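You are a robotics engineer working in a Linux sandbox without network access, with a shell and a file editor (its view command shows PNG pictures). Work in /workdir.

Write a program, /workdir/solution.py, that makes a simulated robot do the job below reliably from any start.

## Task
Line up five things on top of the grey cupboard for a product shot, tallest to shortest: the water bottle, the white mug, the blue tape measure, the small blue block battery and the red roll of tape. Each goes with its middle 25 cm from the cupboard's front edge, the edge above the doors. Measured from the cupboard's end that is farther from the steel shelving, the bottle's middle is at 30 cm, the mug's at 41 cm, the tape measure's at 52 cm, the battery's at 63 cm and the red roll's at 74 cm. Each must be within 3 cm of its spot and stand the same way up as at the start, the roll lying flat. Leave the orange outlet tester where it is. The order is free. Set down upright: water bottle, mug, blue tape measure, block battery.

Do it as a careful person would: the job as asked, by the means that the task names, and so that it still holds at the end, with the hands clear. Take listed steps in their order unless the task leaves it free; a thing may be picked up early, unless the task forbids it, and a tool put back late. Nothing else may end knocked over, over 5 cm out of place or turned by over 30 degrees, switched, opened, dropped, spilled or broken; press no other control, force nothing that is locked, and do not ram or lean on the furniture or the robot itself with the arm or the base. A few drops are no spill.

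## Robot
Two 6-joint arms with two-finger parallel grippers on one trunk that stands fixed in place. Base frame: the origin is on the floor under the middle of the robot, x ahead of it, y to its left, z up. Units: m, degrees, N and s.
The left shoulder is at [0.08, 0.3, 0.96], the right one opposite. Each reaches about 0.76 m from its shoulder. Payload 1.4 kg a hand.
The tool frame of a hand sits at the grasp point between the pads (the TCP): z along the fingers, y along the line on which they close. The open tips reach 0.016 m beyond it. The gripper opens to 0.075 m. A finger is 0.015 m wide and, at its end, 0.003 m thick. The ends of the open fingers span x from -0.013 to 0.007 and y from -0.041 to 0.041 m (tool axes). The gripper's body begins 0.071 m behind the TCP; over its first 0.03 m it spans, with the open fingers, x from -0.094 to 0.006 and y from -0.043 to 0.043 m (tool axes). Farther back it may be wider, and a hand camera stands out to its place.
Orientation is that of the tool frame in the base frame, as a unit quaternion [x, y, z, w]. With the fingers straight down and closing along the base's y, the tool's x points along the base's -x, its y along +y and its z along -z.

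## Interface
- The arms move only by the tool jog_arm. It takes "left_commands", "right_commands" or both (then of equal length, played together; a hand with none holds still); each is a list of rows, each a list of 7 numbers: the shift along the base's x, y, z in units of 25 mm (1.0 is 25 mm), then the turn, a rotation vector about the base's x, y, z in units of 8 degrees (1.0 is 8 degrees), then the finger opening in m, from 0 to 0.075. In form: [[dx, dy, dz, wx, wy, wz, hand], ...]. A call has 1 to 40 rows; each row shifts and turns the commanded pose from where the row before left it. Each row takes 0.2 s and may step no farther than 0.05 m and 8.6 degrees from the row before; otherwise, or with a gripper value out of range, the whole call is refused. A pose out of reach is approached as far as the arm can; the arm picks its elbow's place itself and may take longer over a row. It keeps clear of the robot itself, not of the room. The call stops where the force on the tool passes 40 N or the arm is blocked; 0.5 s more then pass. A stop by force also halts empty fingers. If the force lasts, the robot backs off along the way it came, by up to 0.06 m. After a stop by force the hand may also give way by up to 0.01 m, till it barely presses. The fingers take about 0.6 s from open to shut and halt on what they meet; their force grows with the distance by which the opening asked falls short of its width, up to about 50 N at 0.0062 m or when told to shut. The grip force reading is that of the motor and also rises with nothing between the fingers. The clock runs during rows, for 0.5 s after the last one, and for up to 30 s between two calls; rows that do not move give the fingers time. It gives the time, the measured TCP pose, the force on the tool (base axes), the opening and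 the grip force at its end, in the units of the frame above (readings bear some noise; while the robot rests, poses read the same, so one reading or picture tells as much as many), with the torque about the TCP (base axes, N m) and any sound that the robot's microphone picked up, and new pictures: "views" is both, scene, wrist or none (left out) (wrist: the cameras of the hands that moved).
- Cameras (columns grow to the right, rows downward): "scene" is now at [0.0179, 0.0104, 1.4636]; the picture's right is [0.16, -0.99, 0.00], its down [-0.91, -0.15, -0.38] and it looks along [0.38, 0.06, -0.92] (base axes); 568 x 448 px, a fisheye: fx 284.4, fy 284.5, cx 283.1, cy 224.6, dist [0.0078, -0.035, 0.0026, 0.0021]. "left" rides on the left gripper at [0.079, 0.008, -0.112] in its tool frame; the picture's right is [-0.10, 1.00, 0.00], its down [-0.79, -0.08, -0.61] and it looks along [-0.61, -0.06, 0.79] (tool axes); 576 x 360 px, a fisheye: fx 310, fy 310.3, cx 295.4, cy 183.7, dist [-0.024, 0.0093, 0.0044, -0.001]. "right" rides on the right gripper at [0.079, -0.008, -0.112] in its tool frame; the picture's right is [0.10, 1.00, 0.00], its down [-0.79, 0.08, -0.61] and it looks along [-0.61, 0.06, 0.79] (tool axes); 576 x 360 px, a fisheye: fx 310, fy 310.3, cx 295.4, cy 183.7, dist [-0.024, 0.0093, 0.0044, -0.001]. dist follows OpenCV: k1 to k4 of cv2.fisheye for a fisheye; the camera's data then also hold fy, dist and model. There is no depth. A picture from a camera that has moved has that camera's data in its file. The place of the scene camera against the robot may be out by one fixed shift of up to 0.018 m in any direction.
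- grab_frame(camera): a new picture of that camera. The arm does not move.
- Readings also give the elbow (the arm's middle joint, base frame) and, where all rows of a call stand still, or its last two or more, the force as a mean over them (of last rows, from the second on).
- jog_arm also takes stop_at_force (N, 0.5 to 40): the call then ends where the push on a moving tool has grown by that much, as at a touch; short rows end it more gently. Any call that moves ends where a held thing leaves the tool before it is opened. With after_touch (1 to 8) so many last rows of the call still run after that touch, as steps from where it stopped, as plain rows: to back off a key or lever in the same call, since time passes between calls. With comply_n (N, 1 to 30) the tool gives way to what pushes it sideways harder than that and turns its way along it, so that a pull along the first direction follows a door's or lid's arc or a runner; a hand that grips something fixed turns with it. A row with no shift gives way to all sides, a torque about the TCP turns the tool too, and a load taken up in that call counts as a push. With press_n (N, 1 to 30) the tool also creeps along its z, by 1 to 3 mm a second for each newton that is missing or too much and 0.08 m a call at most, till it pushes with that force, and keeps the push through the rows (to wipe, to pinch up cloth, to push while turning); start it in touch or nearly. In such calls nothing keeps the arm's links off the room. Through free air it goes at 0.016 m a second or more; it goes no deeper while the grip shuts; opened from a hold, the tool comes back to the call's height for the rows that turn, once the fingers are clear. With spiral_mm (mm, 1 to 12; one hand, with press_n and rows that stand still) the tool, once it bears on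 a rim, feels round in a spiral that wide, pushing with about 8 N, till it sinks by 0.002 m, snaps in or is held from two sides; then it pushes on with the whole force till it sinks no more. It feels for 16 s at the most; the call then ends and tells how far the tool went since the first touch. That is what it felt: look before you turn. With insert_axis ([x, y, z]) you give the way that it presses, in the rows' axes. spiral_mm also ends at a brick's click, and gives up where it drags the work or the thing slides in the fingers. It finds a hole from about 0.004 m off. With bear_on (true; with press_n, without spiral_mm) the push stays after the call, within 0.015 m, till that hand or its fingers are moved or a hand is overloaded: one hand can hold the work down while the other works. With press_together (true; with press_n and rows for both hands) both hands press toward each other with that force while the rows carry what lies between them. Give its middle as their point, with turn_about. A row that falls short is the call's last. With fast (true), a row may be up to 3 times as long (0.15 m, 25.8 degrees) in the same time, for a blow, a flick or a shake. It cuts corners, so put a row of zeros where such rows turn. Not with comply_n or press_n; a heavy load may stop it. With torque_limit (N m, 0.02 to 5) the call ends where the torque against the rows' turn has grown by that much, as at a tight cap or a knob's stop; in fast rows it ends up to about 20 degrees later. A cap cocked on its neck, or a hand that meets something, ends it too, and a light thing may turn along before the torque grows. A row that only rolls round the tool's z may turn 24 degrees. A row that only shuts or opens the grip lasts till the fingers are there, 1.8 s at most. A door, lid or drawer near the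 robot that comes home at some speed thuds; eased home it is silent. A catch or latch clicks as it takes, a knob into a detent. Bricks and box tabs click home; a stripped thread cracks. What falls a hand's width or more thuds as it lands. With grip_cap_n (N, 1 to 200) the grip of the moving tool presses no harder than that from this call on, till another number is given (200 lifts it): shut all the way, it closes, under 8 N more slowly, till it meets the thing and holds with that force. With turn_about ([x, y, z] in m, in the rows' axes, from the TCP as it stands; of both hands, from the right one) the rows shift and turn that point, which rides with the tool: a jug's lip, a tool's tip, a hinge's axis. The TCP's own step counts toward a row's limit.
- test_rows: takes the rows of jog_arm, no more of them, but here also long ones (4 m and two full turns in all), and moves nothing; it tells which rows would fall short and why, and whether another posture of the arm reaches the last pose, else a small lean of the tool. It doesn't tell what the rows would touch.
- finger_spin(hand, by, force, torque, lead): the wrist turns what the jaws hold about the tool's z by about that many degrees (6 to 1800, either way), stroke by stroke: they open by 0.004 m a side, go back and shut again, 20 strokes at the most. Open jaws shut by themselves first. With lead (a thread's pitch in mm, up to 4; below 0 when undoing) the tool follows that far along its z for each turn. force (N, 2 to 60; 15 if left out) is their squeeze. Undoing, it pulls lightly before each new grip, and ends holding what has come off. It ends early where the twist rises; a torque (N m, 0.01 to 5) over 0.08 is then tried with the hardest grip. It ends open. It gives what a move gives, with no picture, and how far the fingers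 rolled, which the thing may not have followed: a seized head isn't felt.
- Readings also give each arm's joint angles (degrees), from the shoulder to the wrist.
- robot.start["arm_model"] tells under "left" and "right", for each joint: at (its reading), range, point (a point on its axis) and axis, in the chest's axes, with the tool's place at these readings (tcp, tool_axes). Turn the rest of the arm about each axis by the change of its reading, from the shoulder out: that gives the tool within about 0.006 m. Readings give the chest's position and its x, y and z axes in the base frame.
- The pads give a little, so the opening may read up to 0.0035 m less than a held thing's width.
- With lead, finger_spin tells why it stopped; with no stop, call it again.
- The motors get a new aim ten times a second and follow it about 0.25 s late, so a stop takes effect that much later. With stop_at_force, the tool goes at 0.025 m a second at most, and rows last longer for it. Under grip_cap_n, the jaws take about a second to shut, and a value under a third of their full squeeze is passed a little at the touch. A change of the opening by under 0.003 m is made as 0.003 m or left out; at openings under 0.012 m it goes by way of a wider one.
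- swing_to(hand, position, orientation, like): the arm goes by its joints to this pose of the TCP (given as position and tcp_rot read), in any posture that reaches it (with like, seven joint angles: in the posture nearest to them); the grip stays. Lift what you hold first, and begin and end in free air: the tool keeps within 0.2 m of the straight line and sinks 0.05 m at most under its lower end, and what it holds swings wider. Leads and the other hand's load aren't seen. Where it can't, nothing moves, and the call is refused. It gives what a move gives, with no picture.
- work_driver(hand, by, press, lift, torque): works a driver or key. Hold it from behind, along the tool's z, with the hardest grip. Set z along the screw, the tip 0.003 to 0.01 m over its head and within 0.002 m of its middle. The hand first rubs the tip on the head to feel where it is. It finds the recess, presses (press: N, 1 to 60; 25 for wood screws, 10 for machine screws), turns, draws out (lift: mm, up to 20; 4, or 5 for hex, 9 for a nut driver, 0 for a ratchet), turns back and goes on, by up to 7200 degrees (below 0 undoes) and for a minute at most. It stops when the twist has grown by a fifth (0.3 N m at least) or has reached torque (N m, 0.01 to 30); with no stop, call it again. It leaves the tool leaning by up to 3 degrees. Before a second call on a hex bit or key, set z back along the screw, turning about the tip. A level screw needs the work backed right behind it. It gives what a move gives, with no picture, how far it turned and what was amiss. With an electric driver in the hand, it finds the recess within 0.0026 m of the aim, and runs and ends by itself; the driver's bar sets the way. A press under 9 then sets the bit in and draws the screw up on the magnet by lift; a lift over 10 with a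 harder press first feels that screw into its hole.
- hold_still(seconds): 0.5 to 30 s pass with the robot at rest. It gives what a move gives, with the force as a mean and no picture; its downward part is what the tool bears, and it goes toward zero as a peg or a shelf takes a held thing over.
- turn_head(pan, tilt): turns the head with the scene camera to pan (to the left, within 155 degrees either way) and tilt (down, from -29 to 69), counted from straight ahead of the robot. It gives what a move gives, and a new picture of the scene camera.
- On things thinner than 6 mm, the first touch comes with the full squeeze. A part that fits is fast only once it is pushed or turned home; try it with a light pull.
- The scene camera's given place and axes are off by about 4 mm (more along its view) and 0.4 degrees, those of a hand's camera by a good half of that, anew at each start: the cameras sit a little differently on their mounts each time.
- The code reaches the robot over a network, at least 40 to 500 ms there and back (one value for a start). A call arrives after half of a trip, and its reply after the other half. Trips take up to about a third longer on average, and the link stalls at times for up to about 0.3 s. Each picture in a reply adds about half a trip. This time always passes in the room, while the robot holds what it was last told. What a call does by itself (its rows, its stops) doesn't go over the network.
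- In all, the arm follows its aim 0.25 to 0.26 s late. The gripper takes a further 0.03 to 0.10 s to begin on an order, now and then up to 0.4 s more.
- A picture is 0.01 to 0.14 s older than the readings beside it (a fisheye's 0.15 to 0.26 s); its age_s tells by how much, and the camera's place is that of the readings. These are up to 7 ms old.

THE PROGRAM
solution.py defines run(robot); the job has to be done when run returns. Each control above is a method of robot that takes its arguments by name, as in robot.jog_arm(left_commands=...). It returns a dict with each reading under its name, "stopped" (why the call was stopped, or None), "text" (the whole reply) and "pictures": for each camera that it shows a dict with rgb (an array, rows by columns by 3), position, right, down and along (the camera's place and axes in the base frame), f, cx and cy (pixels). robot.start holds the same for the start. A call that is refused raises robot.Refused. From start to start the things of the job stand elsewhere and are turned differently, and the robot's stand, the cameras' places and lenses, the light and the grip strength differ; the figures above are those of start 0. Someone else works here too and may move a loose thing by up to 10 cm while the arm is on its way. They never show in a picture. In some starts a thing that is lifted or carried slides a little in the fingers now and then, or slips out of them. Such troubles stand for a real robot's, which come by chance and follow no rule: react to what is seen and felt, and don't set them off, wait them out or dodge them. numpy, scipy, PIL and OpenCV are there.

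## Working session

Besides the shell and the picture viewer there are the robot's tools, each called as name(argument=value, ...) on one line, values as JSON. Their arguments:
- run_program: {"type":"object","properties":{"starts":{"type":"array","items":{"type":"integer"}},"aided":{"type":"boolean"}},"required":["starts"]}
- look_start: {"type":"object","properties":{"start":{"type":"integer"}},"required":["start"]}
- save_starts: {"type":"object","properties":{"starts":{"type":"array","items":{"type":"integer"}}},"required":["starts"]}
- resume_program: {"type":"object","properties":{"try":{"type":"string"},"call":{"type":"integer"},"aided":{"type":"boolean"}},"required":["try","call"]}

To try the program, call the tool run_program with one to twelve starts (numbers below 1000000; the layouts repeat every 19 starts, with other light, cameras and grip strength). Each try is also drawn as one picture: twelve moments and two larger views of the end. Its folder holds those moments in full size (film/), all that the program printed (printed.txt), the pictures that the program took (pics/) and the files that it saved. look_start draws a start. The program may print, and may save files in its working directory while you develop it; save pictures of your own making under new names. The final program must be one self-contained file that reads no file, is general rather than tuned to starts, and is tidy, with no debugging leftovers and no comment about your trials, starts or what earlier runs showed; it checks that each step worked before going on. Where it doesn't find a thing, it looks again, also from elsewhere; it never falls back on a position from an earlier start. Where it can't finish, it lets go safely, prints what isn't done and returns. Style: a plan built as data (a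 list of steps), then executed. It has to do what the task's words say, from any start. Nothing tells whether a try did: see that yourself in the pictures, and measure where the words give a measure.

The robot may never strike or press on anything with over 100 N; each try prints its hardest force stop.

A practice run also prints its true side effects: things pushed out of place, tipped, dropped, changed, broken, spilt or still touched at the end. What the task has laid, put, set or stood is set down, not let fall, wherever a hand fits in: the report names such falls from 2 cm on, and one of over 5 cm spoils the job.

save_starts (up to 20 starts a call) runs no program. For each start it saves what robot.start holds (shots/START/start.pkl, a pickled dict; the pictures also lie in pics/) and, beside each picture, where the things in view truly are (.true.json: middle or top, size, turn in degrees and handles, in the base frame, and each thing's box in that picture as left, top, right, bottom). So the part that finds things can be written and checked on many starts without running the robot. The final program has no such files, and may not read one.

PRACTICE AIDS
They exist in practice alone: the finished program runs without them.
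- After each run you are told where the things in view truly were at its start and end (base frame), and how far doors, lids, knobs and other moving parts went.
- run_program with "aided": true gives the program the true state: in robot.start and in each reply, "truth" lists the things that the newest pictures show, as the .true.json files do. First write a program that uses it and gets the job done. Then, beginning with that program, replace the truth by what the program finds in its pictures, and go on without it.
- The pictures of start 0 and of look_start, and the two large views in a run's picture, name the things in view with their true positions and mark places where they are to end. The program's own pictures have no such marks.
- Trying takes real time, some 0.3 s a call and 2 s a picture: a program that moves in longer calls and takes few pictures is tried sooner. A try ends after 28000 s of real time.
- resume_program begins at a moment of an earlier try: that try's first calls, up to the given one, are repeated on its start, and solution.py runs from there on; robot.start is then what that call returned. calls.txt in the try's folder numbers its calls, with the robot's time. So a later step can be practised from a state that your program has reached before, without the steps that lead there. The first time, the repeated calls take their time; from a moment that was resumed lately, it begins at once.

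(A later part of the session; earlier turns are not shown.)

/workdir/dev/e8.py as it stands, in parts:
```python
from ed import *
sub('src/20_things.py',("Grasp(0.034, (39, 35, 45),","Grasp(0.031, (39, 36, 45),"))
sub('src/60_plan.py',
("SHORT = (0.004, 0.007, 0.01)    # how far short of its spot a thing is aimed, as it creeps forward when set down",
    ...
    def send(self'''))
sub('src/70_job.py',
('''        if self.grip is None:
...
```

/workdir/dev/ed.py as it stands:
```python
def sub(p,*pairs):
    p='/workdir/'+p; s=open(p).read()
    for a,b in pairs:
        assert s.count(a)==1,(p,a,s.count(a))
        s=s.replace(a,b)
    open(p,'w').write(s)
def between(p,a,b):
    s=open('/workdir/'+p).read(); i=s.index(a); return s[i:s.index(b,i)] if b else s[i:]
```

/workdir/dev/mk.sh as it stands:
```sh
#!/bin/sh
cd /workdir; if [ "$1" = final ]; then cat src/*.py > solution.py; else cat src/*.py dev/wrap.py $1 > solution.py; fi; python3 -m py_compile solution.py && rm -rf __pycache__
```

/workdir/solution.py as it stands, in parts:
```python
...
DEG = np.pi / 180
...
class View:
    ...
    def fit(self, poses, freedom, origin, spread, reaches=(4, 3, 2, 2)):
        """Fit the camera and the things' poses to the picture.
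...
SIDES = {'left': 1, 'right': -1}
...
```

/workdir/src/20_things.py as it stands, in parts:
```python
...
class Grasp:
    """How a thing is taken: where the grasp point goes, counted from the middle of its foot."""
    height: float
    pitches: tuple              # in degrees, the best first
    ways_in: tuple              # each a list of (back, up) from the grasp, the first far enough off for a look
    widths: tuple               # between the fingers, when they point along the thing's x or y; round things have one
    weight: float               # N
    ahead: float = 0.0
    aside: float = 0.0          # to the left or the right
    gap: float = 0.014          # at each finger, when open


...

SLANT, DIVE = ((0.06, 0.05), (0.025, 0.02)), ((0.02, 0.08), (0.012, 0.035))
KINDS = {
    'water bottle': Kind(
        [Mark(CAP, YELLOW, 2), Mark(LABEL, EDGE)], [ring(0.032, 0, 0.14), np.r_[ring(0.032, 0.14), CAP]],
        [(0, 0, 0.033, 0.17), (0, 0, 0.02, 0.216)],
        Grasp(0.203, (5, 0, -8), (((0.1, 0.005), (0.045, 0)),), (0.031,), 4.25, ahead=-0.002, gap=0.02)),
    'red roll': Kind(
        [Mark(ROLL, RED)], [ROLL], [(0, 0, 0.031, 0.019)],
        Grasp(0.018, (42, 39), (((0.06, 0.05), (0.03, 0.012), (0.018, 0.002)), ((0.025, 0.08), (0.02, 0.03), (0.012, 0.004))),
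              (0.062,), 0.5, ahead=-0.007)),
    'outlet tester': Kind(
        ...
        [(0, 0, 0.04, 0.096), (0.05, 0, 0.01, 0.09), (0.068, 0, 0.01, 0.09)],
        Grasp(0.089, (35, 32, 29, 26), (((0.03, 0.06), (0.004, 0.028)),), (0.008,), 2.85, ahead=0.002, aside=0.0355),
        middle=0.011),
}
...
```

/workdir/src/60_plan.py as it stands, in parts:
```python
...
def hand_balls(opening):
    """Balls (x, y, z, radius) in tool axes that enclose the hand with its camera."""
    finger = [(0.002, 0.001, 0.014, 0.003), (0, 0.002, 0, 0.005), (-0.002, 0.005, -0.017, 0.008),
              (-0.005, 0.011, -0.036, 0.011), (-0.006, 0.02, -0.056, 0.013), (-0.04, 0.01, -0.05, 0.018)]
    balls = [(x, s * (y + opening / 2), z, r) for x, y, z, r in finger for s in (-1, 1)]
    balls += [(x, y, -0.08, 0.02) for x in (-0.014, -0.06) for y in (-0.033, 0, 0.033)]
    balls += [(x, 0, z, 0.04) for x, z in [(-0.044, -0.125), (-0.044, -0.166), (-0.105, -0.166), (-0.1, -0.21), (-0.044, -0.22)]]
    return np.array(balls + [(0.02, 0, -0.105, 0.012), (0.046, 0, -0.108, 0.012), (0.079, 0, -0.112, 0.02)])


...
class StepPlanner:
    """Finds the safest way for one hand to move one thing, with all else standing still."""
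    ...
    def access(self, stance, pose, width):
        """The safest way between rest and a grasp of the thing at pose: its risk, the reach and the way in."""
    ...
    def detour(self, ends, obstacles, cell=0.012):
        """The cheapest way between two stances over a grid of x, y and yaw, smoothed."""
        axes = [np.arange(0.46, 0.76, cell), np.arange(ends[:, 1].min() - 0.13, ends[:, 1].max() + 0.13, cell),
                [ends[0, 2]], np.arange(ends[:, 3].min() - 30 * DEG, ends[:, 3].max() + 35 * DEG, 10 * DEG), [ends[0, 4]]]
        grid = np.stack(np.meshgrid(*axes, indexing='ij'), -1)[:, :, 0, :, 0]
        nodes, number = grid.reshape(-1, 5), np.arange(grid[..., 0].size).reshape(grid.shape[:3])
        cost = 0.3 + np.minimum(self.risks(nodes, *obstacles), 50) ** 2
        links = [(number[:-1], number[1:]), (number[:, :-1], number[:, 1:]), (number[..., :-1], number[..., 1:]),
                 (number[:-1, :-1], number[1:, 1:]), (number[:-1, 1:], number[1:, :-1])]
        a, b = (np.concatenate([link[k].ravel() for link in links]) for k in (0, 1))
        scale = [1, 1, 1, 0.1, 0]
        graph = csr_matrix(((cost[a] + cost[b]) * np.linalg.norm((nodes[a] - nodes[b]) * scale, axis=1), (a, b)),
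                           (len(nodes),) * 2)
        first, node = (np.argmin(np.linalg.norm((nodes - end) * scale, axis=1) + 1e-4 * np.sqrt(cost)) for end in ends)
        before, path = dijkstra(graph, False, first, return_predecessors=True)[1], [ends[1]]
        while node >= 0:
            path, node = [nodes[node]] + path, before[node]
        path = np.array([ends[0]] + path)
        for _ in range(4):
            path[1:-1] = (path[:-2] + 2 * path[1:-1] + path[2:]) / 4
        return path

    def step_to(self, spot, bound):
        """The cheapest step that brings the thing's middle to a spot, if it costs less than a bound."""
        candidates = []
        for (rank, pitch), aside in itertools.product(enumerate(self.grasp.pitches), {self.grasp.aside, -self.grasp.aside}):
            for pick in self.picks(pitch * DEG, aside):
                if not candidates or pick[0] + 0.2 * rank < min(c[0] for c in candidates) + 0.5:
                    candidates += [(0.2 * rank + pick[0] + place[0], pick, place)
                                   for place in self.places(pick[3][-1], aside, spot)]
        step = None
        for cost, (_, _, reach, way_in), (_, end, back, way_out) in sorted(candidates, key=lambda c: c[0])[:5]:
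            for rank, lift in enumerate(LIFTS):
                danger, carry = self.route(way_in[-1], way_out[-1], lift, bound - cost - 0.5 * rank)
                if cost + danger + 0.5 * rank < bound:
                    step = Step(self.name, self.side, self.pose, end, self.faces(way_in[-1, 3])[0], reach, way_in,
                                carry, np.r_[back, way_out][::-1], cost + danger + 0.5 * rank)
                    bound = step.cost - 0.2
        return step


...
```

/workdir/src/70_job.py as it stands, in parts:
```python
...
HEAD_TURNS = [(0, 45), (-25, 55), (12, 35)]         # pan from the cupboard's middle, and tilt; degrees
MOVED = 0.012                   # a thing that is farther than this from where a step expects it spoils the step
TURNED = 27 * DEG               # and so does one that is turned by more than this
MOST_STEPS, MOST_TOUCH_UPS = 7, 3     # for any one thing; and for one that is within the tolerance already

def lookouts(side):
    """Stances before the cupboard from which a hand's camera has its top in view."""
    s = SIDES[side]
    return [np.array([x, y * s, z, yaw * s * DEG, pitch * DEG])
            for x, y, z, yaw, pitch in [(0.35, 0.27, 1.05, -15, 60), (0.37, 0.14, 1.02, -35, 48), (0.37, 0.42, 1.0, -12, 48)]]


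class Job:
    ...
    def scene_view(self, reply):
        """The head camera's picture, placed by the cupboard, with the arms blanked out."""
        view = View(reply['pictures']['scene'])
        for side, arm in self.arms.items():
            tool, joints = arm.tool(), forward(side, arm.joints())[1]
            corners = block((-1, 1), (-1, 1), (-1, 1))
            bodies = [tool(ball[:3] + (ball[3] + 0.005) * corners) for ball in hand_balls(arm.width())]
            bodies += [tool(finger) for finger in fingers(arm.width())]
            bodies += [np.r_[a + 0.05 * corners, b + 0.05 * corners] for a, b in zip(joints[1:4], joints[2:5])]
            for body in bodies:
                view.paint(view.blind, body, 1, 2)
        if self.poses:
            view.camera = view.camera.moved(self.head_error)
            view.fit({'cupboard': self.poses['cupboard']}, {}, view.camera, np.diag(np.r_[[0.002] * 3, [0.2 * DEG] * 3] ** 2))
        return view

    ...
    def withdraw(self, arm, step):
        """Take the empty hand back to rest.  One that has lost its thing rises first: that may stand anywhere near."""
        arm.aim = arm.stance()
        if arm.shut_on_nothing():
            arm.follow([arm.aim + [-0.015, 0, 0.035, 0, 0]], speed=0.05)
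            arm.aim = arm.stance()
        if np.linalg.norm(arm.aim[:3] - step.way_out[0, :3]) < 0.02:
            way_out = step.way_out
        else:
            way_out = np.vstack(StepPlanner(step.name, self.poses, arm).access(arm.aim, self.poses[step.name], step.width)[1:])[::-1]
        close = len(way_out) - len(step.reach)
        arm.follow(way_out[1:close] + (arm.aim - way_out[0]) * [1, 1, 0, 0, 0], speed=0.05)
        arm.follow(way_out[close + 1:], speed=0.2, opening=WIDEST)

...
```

```bash
cd /workdir/dev && cat > e9.py <<'E'
from ed import *
sub('src/20_things.py',
('''        Grasp(0.018, (42, 39), (((0.06, 0.05), (0.03, 0.012), (0.018, 0.002)), ((0.025, 0.08), (0.02, 0.03), (0.012, 0.004))),
              (0.062,), 0.5, ahead=-0.007)),''',
 '''        Grasp(0.018, (42, 39), (LOW_SLANT, LOW_DIVE), (0.062,), 0.5, ahead=-0.007)),'''),
('''SLANT, DIVE = ((0.06, 0.05), (0.025, 0.02)), ((0.02, 0.08), (0.012, 0.035))
''','''# Ways in to a grasp, as (back, up) from it.  The first point of each is far enough off for a look.
LEVEL = (0.1, 0.005), (0.045, 0)
SLANT = (0.06, 0.05), (0.025, 0.02)
DIVE = (0.02, 0.08), (0.012, 0.035)
LOW_SLANT = (0.06, 0.05), (0.03, 0.012), (0.018, 0.002)
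LOW_DIVE = (0.025, 0.08), (0.02, 0.03), (0.012, 0.004)
OVER_RIM = (0.03, 0.06), (0.004, 0.028)

'''),
('(((0.1, 0.005), (0.045, 0)),)','(LEVEL,)'),
('(((0.03, 0.06), (0.004, 0.028)),), (0.008,), 2.85, ahead=0.002, aside=0.0355),\n        middle=0.011),','(OVER_RIM,), (0.008,), 2.85, ahead=0.002, aside=0.0355), middle=0.011),'),
('''    ways_in: tuple              # each a list of (back, up) from the grasp, the first far enough off for a look''',
 '''    ways_in: tuple              # the best first'''))
sub('src/60_plan.py',
('''    balls += [(x, 0, z, 0.04) for x, z in [(-0.044, -0.125), (-0.044, -0.166), (-0.105, -0.166), (-0.1, -0.21), (-0.044, -0.22)]]
    return np.array(balls + [(0.02, 0, -0.105, 0.012), (0.046, 0, -0.108, 0.012), (0.079, 0, -0.112, 0.02)])''',
 '''    wrist = [(-0.044, -0.125), (-0.044, -0.166), (-0.105, -0.166), (-0.1, -0.21), (-0.044, -0.22)]
    camera = [(0.02, 0, -0.105, 0.012), (0.046, 0, -0.108, 0.012), (0.079, 0, -0.112, 0.02)]
    return np.array(balls + [(x, 0, z, 0.04) for x, z in wrist] + camera)'''),
('''        axes = [np.arange(0.46, 0.76, cell), np.arange(ends[:, 1].min() - 0.13, ends[:, 1].max() + 0.13, cell),
                [ends[0, 2]], np.arange(ends[:, 3].min() - 30 * DEG, ends[:, 3].max() + 35 * DEG, 10 * DEG), [ends[0, 4]]]''',
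 '''        low, high = ends.min(0), ends.max(0)
        axes = [np.arange(0.46, 0.76, cell), np.arange(low[1] - 0.13, high[1] + 0.13, cell), [ends[0, 2]],
                np.arange(low[3] - 30 * DEG, high[3] + 35 * DEG, 10 * DEG), [ends[0, 4]]]'''),
('''        candidates = []
        for (rank, pitch), aside in itertools.product(enumerate(self.grasp.pitches), {self.grasp.aside, -self.grasp.aside}):''',
 '''        candidates, asides = [], {self.grasp.aside, -self.grasp.aside}
        for (rank, pitch), aside in itertools.product(enumerate(self.grasp.pitches), asides):'''))
sub('src/70_job.py',
('''    s = SIDES[side]
    return [np.array([x, y * s, z, yaw * s * DEG, pitch * DEG])
            for x, y, z, yaw, pitch in [(0.35, 0.27, 1.05, -15, 60), (0.37, 0.14, 1.02, -35, 48), (0.37, 0.42, 1.0, -12, 48)]]''',
 '''    for_left = np.array([(0.35, 0.27, 1.05, -15, 60), (0.37, 0.14, 1.02, -35, 48), (0.37, 0.42, 1.0, -12, 48)])
    return for_left * [1, SIDES[side], 1, SIDES[side] * DEG, DEG]'''),
('''            view.fit({'cupboard': self.poses['cupboard']}, {}, view.camera, np.diag(np.r_[[0.002] * 3, [0.2 * DEG] * 3] ** 2))''',
 '''            view.fit({'cupboard': self.poses['cupboard']}, {}, view.camera, HEAD_PLAY)'''),
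('''MOVED = 0.012 ''','''HEAD_PLAY = np.diag(np.r_[[0.002] * 3, [0.2 * DEG] * 3] ** 2)
MOVED = 0.012 '''),
('''        if np.linalg.norm(arm.aim[:3] - step.way_out[0, :3]) < 0.02:
            way_out = step.way_out
        else:
            way_out = np.vstack(StepPlanner(step.name, self.poses, arm).access(arm.aim, self.poses[step.name], step.width)[1:])[::-1]
''','''        way_out = step.way_out
        if np.linalg.norm(arm.aim[:3] - way_out[0, :3]) >= 0.02:
            planner = StepPlanner(step.name, self.poses, arm)
            _, reach, way_in = planner.access(arm.aim, self.poses[step.name], step.width)
            way_out = np.r_[reach, way_in][::-1]
'''),
('MOST_STEPS, MOST_TOUCH_UPS = 7, 3     # for any one thing; and for one that is within the tolerance already',
 '''MOST_STEPS = 7                  # for any one thing
MOST_TOUCH_UPS = 3              # for one that is within the tolerance already'''))
E
python3 e9.py && cd .. && awk 'length>120{print FILENAME":"FNR": "length}' src/*.py; sh dev/mk.sh final && wc -l solution.py && grep -n -i -E "start [0-9]|trial|debug|run [0-9]|truth|pickle|open\(" solution.py; python3 -c "
import solution as s, numpy as np
print(s.lookouts('right')/[1,1,1,s.DEG,s.DEG]); print(s.hand_balls(.03).shape); print(s.KINDS['mug'].grasp, s.KINDS['red roll'].grasp, s.KINDS['water bottle'].grasp)"; rm -rf __pycache__
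```

```text
1371 solution.py
[[ 0.35 -0.27  1.05 15.   60.  ]
 [ 0.37 -0.14  1.02 35.   48.  ]
 [ 0.37 -0.42  1.   12.   48.  ]]
(26, 4)
Grasp(height=0.089, pitches=(35, 32, 29, 26), ways_in=(((0.03, 0.06), (0.004, 0.028)),), widths=(0.008,), weight=2.85, ahead=0.002, aside=0.0355, gap=0.014) Grasp(height=0.018, pitches=(42, 39), ways_in=(((0.06, 0.05), (0.03, 0.012), (0.018, 0.002)), ((0.025, 0.08), (0.02, 0.03), (0.012, 0.004))), widths=(0.062,), weight=0.5, ahead=-0.007, aside=0.0, gap=0.014) Grasp(height=0.203, pitches=(5, 0, -8), ways_in=(((0.1, 0.005), (0.045, 0)),), widths=(0.031,), weight=4.25, ahead=-0.002, aside=0.0, gap=0.02)
```

run_program(starts=[100,101,102,103,104,105,106,107,108,109], aided=false)

```text
start 100: the program ran to its end; ended at 207 s after 63 calls; force stops 0; side effects: none; picture: runs/018_start100/film.png
truly, at the start (base frame, m): water bottle middle [0.658, 0.081, 0.986], turned 76.0 degrees; gear cupboard top top [0.683, -0.2, 0.88], turned -90.0 degrees; mug middle [0.665, -0.189, 0.927], turned 0.0 degrees; tape measure middle [0.665, -0.348, 0.913], turned 0.0 degrees; block battery middle [0.496, -0.425, 0.904], turned 167.0 degrees; insulating tape middle [0.534, -0.261, 0.889], turned -84.0 degrees; outlet tester middle [0.56, 0.184, 0.894], turned 0.0 degrees; right gear cupboard door middle [0.457, -0.449, 0.68], turned to 0.0 degrees (shut 0.0, open 108.0); left gear cupboard door middle [0.457, 0.049, 0.68], turned to 0.0 degrees (shut 0.0, open 108.0); lid middle [0.658, 0.081, 1.09], turned 76.0 degrees
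truly, at the end (base frame, m): water bottle middle [0.722, -0.003, 0.986], turned 77.0 degrees; gear cupboard top top [0.683, -0.2, 0.88], turned -90.0 degrees; mug middle [0.722, -0.115, 0.927], turned 11.0 degrees; tape measure middle [0.714, -0.222, 0.913], turned 39.0 degrees; block battery middle [0.722, -0.333, 0.904], turned -169.0 degrees; insulating tape middle [0.722, -0.446, 0.889], turned -83.0 degrees; right gear cupboard door middle [0.457, -0.449, 0.68], turned to 0.0 degrees (shut 0.0, open 108.0); outlet tester middle [0.56, 0.184, 0.894], turned 0.0 degrees
truly, parts that move: right gear cupboard door turns from 0 (shut) to 108 (open) degrees: 0 at the start, 0 to 0 on the way, 0 at the end; left gear cupboard door turns from 0 (shut) to 108 (open) degrees: 0 at the start, 0 to 0 on the way, 0 at the end
All five things stand at their spots.

start 101: the program ran to its end; ended at 237 s after 72 calls; force stops 0; side effects: none; picture: runs/018_start101/film.png
truly, at the start (base frame, m): water bottle middle [0.657, -0.018, 0.986], turned 16.0 degrees; gear cupboard top top [0.683, -0.15, 0.88], turned -90.0 degrees; mug middle [0.677, -0.165, 0.927], turned 0.0 degrees; tape measure middle [0.509, -0.385, 0.913], turned 0.0 degrees; block battery middle [0.614, -0.414, 0.904], turned 60.0 degrees; insulating tape middle [0.554, -0.209, 0.889], turned -88.0 degrees; outlet tester middle [0.56, 0.234, 0.894], turned 0.0 degrees; right gear cupboard door middle [0.457, -0.399, 0.68], turned to 0.0 degrees (shut 0.0, open 108.0); left gear cupboard door middle [0.457, 0.099, 0.68], turned to 0.0 degrees (shut 0.0, open 108.0); lid middle [0.657, -0.018, 1.09], turned 16.0 degrees
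truly, at the end (base frame, m): water bottle middle [0.712, 0.042, 0.986], turned 25.0 degrees; gear cupboard top top [0.683, -0.15, 0.88], turned -90.0 degrees; mug middle [0.725, -0.064, 0.927], turned 1.0 degrees; tape measure middle [0.713, -0.172, 0.913], turned 40.0 degrees; block battery middle [0.718, -0.281, 0.904], turned 100.0 degrees; insulating tape middle [0.718, -0.392, 0.889], turned -99.0 degrees; outlet tester middle [0.56, 0.234, 0.894], turned 0.0 degrees; right gear cupboard door middle [0.457, -0.399, 0.68], turned to 0.0 degrees (shut 0.0, open 108.0)
truly, parts that move: right gear cupboard door turns from 0 (shut) to 108 (open) degrees: 0 at the start, 0 to 0 on the way, 0 at the end; left gear cupboard door turns from 0 (shut) to 108 (open) degrees: 0 at the start, 0 to 0 on the way, 0 at the end
the right arm: stopped in row 24 (right hand): the held thing left the tool; the commanded pose is now the measured one
All five things stand at their spots.

start 102: the program ran to its end; ended at 224 s after 63 calls; force stops 0; side effects: none; picture: runs/018_start102/film.png
truly, at the start (base frame, m): water bottle middle [0.627, 0.045, 0.986], turned -40.0 degrees; gear cupboard top top [0.683, -0.2, 0.88], turned -90.0 degrees; mug middle [0.54, -0.159, 0.927], turned 0.0 degrees; tape measure middle [0.607, -0.415, 0.913], turned 0.0 degrees; block battery middle [0.578, -0.475, 0.904], turned -166.0 degrees; insulating tape middle [0.58, -0.25, 0.889], turned 0.0 degrees; outlet tester middle [0.56, 0.184, 0.894], turned 0.0 degrees; right gear cupboard door middle [0.457, -0.449, 0.68], turned to 0.0 degrees (shut 0.0, open 108.0); left gear cupboard door middle [0.457, 0.049, 0.68], turned to 0.0 degrees (shut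 0.0, open 108.0); lid middle [0.627, 0.045, 1.09], turned -40.0 degrees
truly, at the end (base frame, m): water bottle middle [0.724, 0.006, 0.986], turned -40.0 degrees; gear cupboard top top [0.683, -0.2, 0.88], turned -90.0 degrees; mug middle [0.722, -0.108, 0.927], turned 8.0 degrees; tape measure middle [0.718, -0.219, 0.913], turned 10.0 degrees; block battery middle [0.72, -0.326, 0.904], turned -169.0 degrees; insulating tape middle [0.721, -0.439, 0.889], turned -10.0 degrees; right gear cupboard door middle [0.457, -0.449, 0.68], turned to 0.0 degrees (shut 0.0, open 108.0); outlet tester middle [0.56, 0.184, 0.894], turned 0.0 degrees
truly, parts that move: right gear cupboard door turns from 0 (shut) to 108 (open) degrees: 0 at the start, 0 to 0 on the way, 0 at the end; left gear cupboard door turns from 0 (shut) to 108 (open) degrees: 0 at the start, 0 to 0 on the way, 0 at the end
All five things stand at their spots.

start 103: the program ran to its end; ended at 234 s after 67 calls; force stops 0; side effects: none; picture: runs/018_start103/film.png
truly, at the start (base frame, m): water bottle middle [0.649, -0.053, 0.986], turned -148.0 degrees; gear cupboard top top [0.683, -0.2, 0.88], turned -90.0 degrees; mug middle [0.526, -0.1, 0.927], turned 0.0 degrees; tape measure middle [0.619, -0.396, 0.913], turned 0.0 degrees; block battery middle [0.537, -0.455, 0.904], turned -26.0 degrees; insulating tape middle [0.597, -0.258, 0.889], turned 10.0 degrees; outlet tester middle [0.56, 0.184, 0.894], turned 0.0 degrees; right gear cupboard door middle [0.457, -0.449, 0.68], turned to 0.0 degrees (shut 0.0, open 108.0); left gear cupboard door middle [0.457, 0.049, 0.68], turned to 0.0 degrees (shut 0.0, open 108.0); lid middle [0.649, -0.053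, 1.09], turned -148.0 degrees
truly, at the end (base frame, m): water bottle middle [0.712, -0.006, 0.986], turned -137.0 degrees; gear cupboard top top [0.683, -0.2, 0.88], turned -90.0 degrees; mug middle [0.73, -0.114, 0.927], turned -17.0 degrees; tape measure middle [0.712, -0.217, 0.913], turned -10.0 degrees; block battery middle [0.715, -0.329, 0.904], turned 11.0 degrees; insulating tape middle [0.71, -0.439, 0.889], turned -11.0 degrees; right gear cupboard door middle [0.457, -0.449, 0.68], turned to 0.0 degrees (shut 0.0, open 108.0); outlet tester middle [0.56, 0.184, 0.894], turned 0.0 degrees
truly, parts that move: right gear cupboard door turns from 0 (shut) to 108 (open) degrees: 0 at the start, 0 to 0 on the way, 0 at the end; left gear cupboard door turns from 0 (shut) to 108 (open) degrees: 0 at the start, 0 to 0 on the way, 0 at the end
the red roll is not where it was
All five things stand at their spots.

start 104: the program ran to its end; ended at 207 s after 64 calls; force stops 0; side effects: none; picture: runs/018_start104/film.png
truly, at the start (base frame, m): water bottle middle [0.513, -0.095, 0.986], turned 140.0 degrees; gear cupboard top top [0.683, -0.2, 0.88], turned -90.0 degrees; mug middle [0.63, -0.128, 0.927], turned 0.0 degrees; tape measure middle [0.539, -0.434, 0.913], turned 0.0 degrees; block battery middle [0.482, -0.487, 0.904], turned 108.0 degrees; insulating tape middle [0.63, -0.244, 0.889], turned -10.0 degrees; outlet tester middle [0.56, 0.184, 0.894], turned 0.0 degrees; right gear cupboard door middle [0.457, -0.449, 0.68], turned to 0.0 degrees (shut 0.0, open 108.0); lid middle [0.513, -0.095, 1.09], turned 140.0 degrees; left gear cupboard door middle [0.457, 0.049, 0.68], turned to 0.0 degrees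 (shut 0.0, open 108.0)
truly, at the end (base frame, m): water bottle middle [0.714, -0.005, 0.986], turned 150.0 degrees; gear cupboard top top [0.683, -0.2, 0.88], turned -90.0 degrees; mug middle [0.725, -0.114, 0.927], turned -7.0 degrees; tape measure middle [0.712, -0.22, 0.913], turned 0.0 degrees; block battery middle [0.717, -0.332, 0.904], turned 79.0 degrees; insulating tape middle [0.706, -0.433, 0.889], turned -29.0 degrees; right gear cupboard door middle [0.457, -0.449, 0.68], turned to 0.0 degrees (shut 0.0, open 108.0); outlet tester middle [0.56, 0.184, 0.894], turned 0.0 degrees
truly, parts that move: right gear cupboard door turns from 0 (shut) to 108 (open) degrees: 0 at the start, 0 to 0 on the way, 0 at the end; left gear cupboard door turns from 0 (shut) to 108 (open) degrees: 0 at the start, 0 to 0 on the way, 0 at the end
All five things stand at their spots.

start 105: the program ran to its end; ended at 203 s after 63 calls; force stops 0; side effects: none; picture: runs/018_start105/film.png
truly, at the start (base frame, m): water bottle middle [0.66, 0.068, 0.986], turned 19.0 degrees; gear cupboard top top [0.683, -0.2, 0.88], turned -90.0 degrees; mug middle [0.661, -0.107, 0.927], turned 0.0 degrees; tape measure middle [0.599, -0.307, 0.913], turned 0.0 degrees; block battery middle [0.677, -0.467, 0.904], turned -130.0 degrees; insulating tape middle [0.554, -0.237, 0.889], turned -109.0 degrees; outlet tester middle [0.56, 0.184, 0.894], turned 0.0 degrees; right gear cupboard door middle [0.457, -0.449, 0.68], turned to 0.0 degrees (shut 0.0, open 108.0); left gear cupboard door middle [0.457, 0.049, 0.68], turned to 0.0 degrees (shut 0.0, open 108.0); lid middle [0.66, 0.068, 1.09], turned 19.0 degrees
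truly, at the end (base frame, m): water bottle middle [0.719, 0.0, 0.986], turned 19.0 degrees; gear cupboard top top [0.683, -0.2, 0.88], turned -90.0 degrees; mug middle [0.724, -0.113, 0.927], turned 10.0 degrees; tape measure middle [0.708, -0.227, 0.913], turned 10.0 degrees; block battery middle [0.718, -0.334, 0.904], turned -91.0 degrees; insulating tape middle [0.711, -0.443, 0.889], turned -118.0 degrees; right gear cupboard door middle [0.457, -0.449, 0.68], turned to 0.0 degrees (shut 0.0, open 108.0)
truly, parts that move: right gear cupboard door turns from 0 (shut) to 108 (open) degrees: 0 at the start, 0 to 0 on the way, 0 at the end; left gear cupboard door turns from 0 (shut) to 108 (open) degrees: 0 at the start, 0 to 0 on the way, 0 at the end
All five things stand at their spots.

start 106: the program ran to its end; ended at 214 s after 63 calls; force stops 0; side effects: none; picture: runs/018_start106/film.png
truly, at the start (base frame, m): water bottle middle [0.648, 0.003, 0.986], turned -93.0 degrees; gear cupboard top top [0.683, -0.2, 0.88], turned -90.0 degrees; mug middle [0.521, -0.083, 0.927], turned 0.0 degrees; tape measure middle [0.609, -0.356, 0.913], turned 0.0 degrees; block battery middle [0.538, -0.412, 0.904], turned 150.0 degrees; insulating tape middle [0.513, -0.226, 0.889], turned -158.0 degrees; outlet tester middle [0.56, 0.184, 0.894], turned 0.0 degrees; right gear cupboard door middle [0.457, -0.449, 0.68], turned to 0.0 degrees (shut 0.0, open 108.0); left gear cupboard door middle [0.457, 0.049, 0.68], turned to 0.0 degrees (shut 0.0, open 108.0); lid middle [0.648, 0.003, 1.09], turned -93.0 degrees
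truly, at the end (base frame, m): water bottle middle [0.71, -0.005, 0.986], turned -85.0 degrees; gear cupboard top top [0.683, -0.2, 0.88], turned -90.0 degrees; mug middle [0.727, -0.113, 0.927], turned -19.0 degrees; tape measure middle [0.712, -0.221, 0.913], turned 28.0 degrees; block battery middle [0.714, -0.33, 0.904], turned -180.0 degrees; insulating tape middle [0.716, -0.439, 0.889], turned -168.0 degrees; right gear cupboard door middle [0.457, -0.449, 0.68], turned to 0.0 degrees (shut 0.0, open 108.0); outlet tester middle [0.56, 0.184, 0.894], turned 0.0 degrees
truly, parts that move: right gear cupboard door turns from 0 (shut) to 108 (open) degrees: 0 at the start, 0 to 0 on the way, 0 at the end; left gear cupboard door turns from 0 (shut) to 108 (open) degrees: 0 at the start, 0 to 0 on the way, 0 at the end
All five things stand at their spots.

start 107: the program ran to its end; ended at 219 s after 64 calls; force stops 0; side effects: none; picture: runs/018_start107/film.png
truly, at the start (base frame, m): water bottle middle [0.578, 0.015, 0.986], turned -62.0 degrees; gear cupboard top top [0.683, -0.15, 0.88], turned -90.0 degrees; mug middle [0.572, -0.086, 0.927], turned 0.0 degrees; tape measure middle [0.65, -0.331, 0.913], turned 0.0 degrees; block battery middle [0.541, -0.475, 0.904], turned 49.0 degrees; insulating tape middle [0.539, -0.194, 0.889], turned -26.0 degrees; outlet tester middle [0.56, 0.234, 0.894], turned 0.0 degrees; right gear cupboard door middle [0.457, -0.399, 0.68], turned to 0.0 degrees (shut 0.0, open 108.0); left gear cupboard door middle [0.457, 0.099, 0.68], turned to 0.0 degrees (shut 0.0, open 108.0); lid middle [0.578, 0.015, 1.09], turned -62.0 degrees
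truly, at the end (base frame, m): water bottle middle [0.712, 0.045, 0.986], turned -52.0 degrees; gear cupboard top top [0.683, -0.15, 0.88], turned -90.0 degrees; mug middle [0.722, -0.055, 0.927], turned 9.0 degrees; tape measure middle [0.706, -0.173, 0.913], turned 40.0 degrees; block battery middle [0.719, -0.278, 0.904], turned 100.0 degrees; insulating tape middle [0.716, -0.387, 0.889], turned -37.0 degrees; outlet tester middle [0.56, 0.234, 0.894], turned 0.0 degrees; right gear cupboard door middle [0.457, -0.399, 0.68], turned to 0.0 degrees (shut 0.0, open 108.0)
truly, parts that move: right gear cupboard door turns from 0 (shut) to 108 (open) degrees: 0 at the start, 0 to 0 on the way, 0 at the end; left gear cupboard door turns from 0 (shut) to 108 (open) degrees: 0 at the start, 0 to 0 on the way, 0 at the end
All five things stand at their spots.

start 108: the program ran to its end; ended at 211 s after 67 calls; force stops 0; side effects: none; picture: runs/018_start108/film.png
truly, at the start (base frame, m): water bottle middle [0.553, 0.04, 0.986], turned -93.0 degrees; gear cupboard top top [0.683, -0.2, 0.88], turned -90.0 degrees; mug middle [0.65, -0.125, 0.927], turned 0.0 degrees; tape measure middle [0.662, -0.304, 0.913], turned 0.0 degrees; block battery middle [0.655, -0.496, 0.904], turned -147.0 degrees; insulating tape middle [0.54, -0.256, 0.889], turned -10.0 degrees; outlet tester middle [0.56, 0.184, 0.894], turned 0.0 degrees; right gear cupboard door middle [0.457, -0.449, 0.68], turned to 0.0 degrees (shut 0.0, open 108.0); left gear cupboard door middle [0.457, 0.049, 0.68], turned to 0.0 degrees (shut 0.0, open 108.0); lid middle [0.553, 0.04, 1.09], turned -93.0 degrees
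truly, at the end (base frame, m): water bottle middle [0.713, -0.006, 0.986], turned -94.0 degrees; gear cupboard top top [0.683, -0.2, 0.88], turned -90.0 degrees; mug middle [0.723, -0.112, 0.927], turned -1.0 degrees; tape measure middle [0.707, -0.224, 0.913], turned 40.0 degrees; block battery middle [0.716, -0.331, 0.904], turned -171.0 degrees; insulating tape middle [0.717, -0.444, 0.889], turned -20.0 degrees; right gear cupboard door middle [0.457, -0.449, 0.68], turned to 0.0 degrees (shut 0.0, open 108.0); outlet tester middle [0.56, 0.184, 0.894], turned 0.0 degrees
truly, parts that move: right gear cupboard door turns from 0 (shut) to 108 (open) degrees: 0 at the start, 0 to 0 on the way, 0 at the end; left gear cupboard door turns from 0 (shut) to 108 (open) degrees: 0 at the start, 0 to 0 on the way, 0 at the end
the red roll is not where it was
All five things stand at their spots.

start 109: the program ran to its end; ended at 206 s after 63 calls; force stops 0; side effects: none; picture: runs/018_start109/film.png
truly, at the start (base frame, m): water bottle middle [0.623, 0.056, 0.986], turned 23.0 degrees; gear cupboard top top [0.683, -0.2, 0.88], turned -90.0 degrees; mug middle [0.613, -0.156, 0.927], turned 0.0 degrees; tape measure middle [0.533, -0.34, 0.913], turned 0.0 degrees; block battery middle [0.547, -0.507, 0.904], turned 139.0 degrees; insulating tape middle [0.571, -0.254, 0.889], turned -90.0 degrees; outlet tester middle [0.56, 0.184, 0.894], turned 0.0 degrees; right gear cupboard door middle [0.457, -0.449, 0.68], turned to 0.0 degrees (shut 0.0, open 108.0); left gear cupboard door middle [0.457, 0.049, 0.68], turned to 0.0 degrees (shut 0.0, open 108.0); lid middle [0.623, 0.056, 1.09], turned 23.0 degrees
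truly, at the end (base frame, m): water bottle middle [0.716, 0.002, 0.986], turned 24.0 degrees; gear cupboard top top [0.683, -0.2, 0.88], turned -90.0 degrees; mug middle [0.727, -0.117, 0.927], turned 1.0 degrees; tape measure middle [0.701, -0.224, 0.913], turned 10.0 degrees; block battery middle [0.709, -0.33, 0.904], turned -171.0 degrees; insulating tape middle [0.702, -0.441, 0.889], turned -100.0 degrees; right gear cupboard door middle [0.457, -0.449, 0.68], turned to 0.0 degrees (shut 0.0, open 108.0); outlet tester middle [0.56, 0.184, 0.894], turned 0.0 degrees
truly, parts that move: right gear cupboard door turns from 0 (shut) to 108 (open) degrees: 0 at the start, 0 to 0 on the way, 0 at the end; left gear cupboard door turns from 0 (shut) to 108 (open) degrees: 0 at the start, 0 to 0 on the way, 0 at the end
All five things stand at their spots.
```

View /workdir/runs/018_start105/film.png

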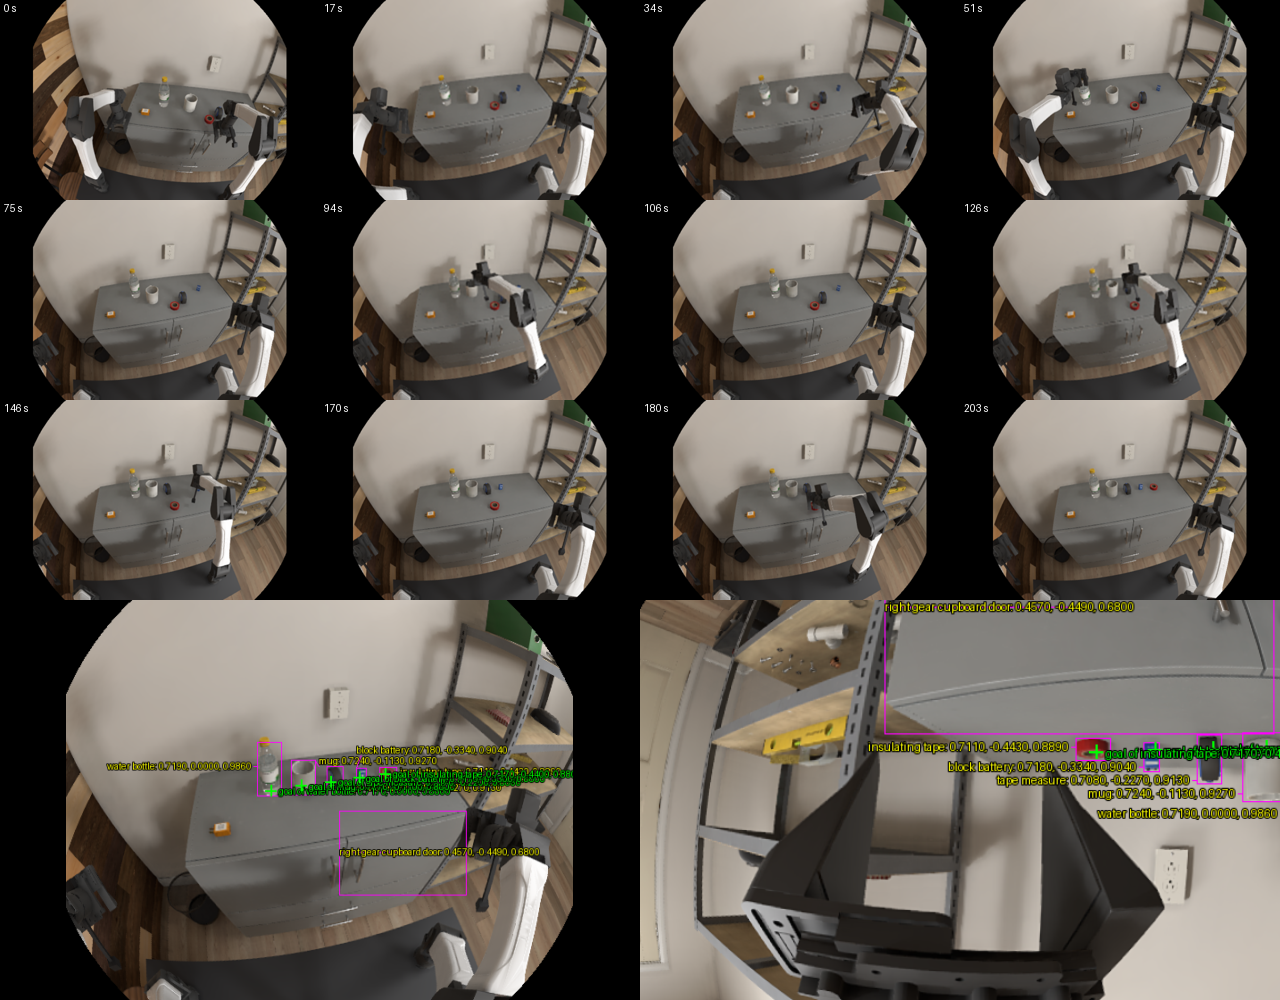

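View /workdir/runs/018_start101/film.png

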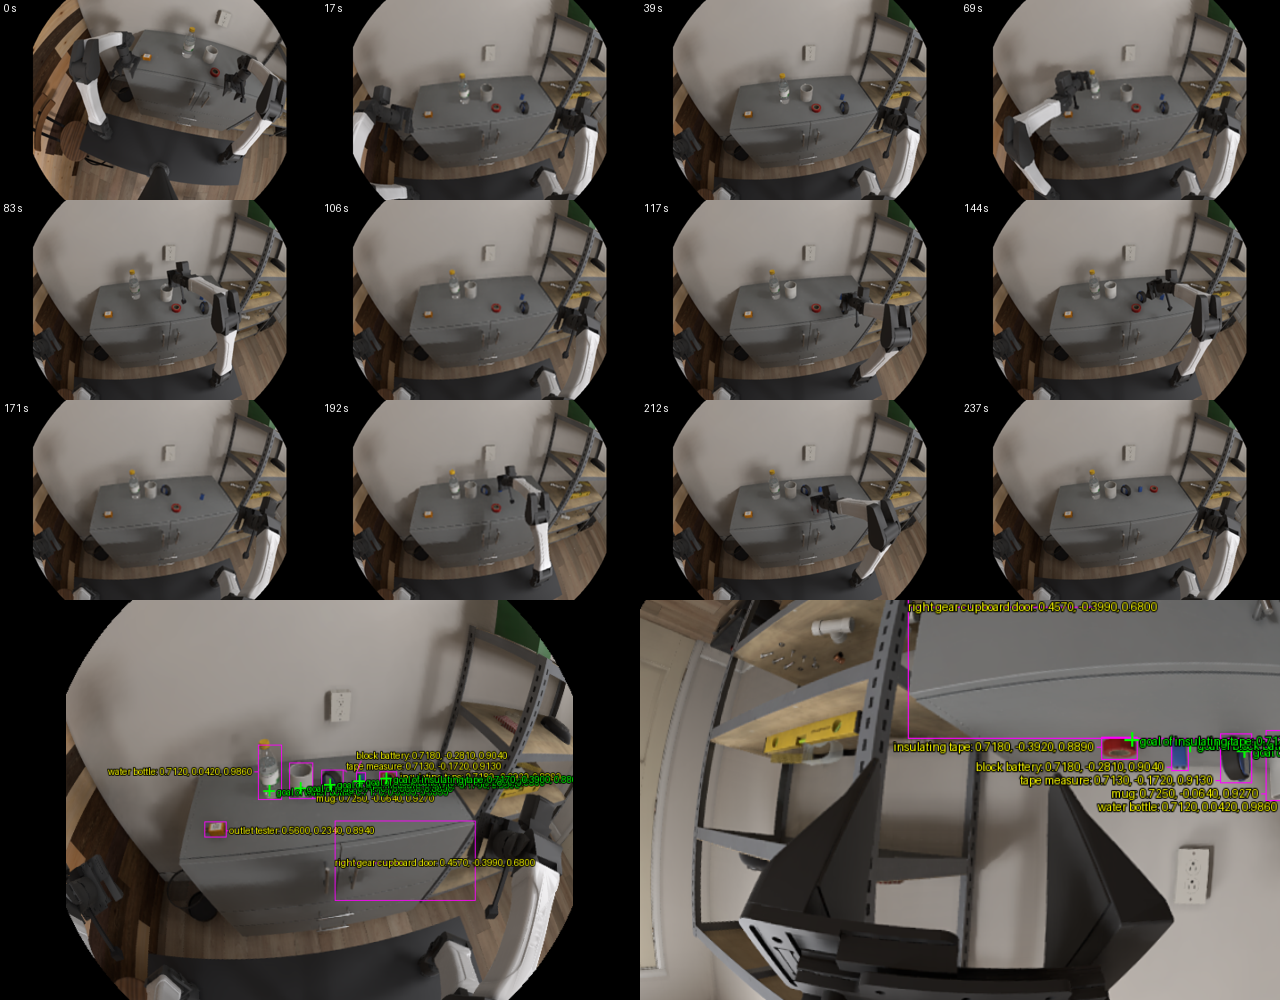

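```bash
cd /workdir; ls runs/018_start105 runs/018_start105/film; tail -5 runs/018_start105/calls.txt | cut -c1-200; ls runs/018_start105/pics | tail -4
```

```text
runs/018_start105:
calls.txt
film
film.png
pics
printed.txt
solution.py

runs/018_start105/film:
00_0s.png
01_17s.png
02_34s.png
03_51s.png
04_75s.png
05_94s.png
06_106s.png
07_126s.png
08_146s.png
09_170s.png
10_180s.png
11_203s.png
59 191.5 s jog_arm
60 193.9 s jog_arm
61 196.7 s jog_arm
62 201.4 s jog_arm
63 202.5 s turn_head
071_scene.json
071_scene.png
080_scene.json
080_scene.png
```

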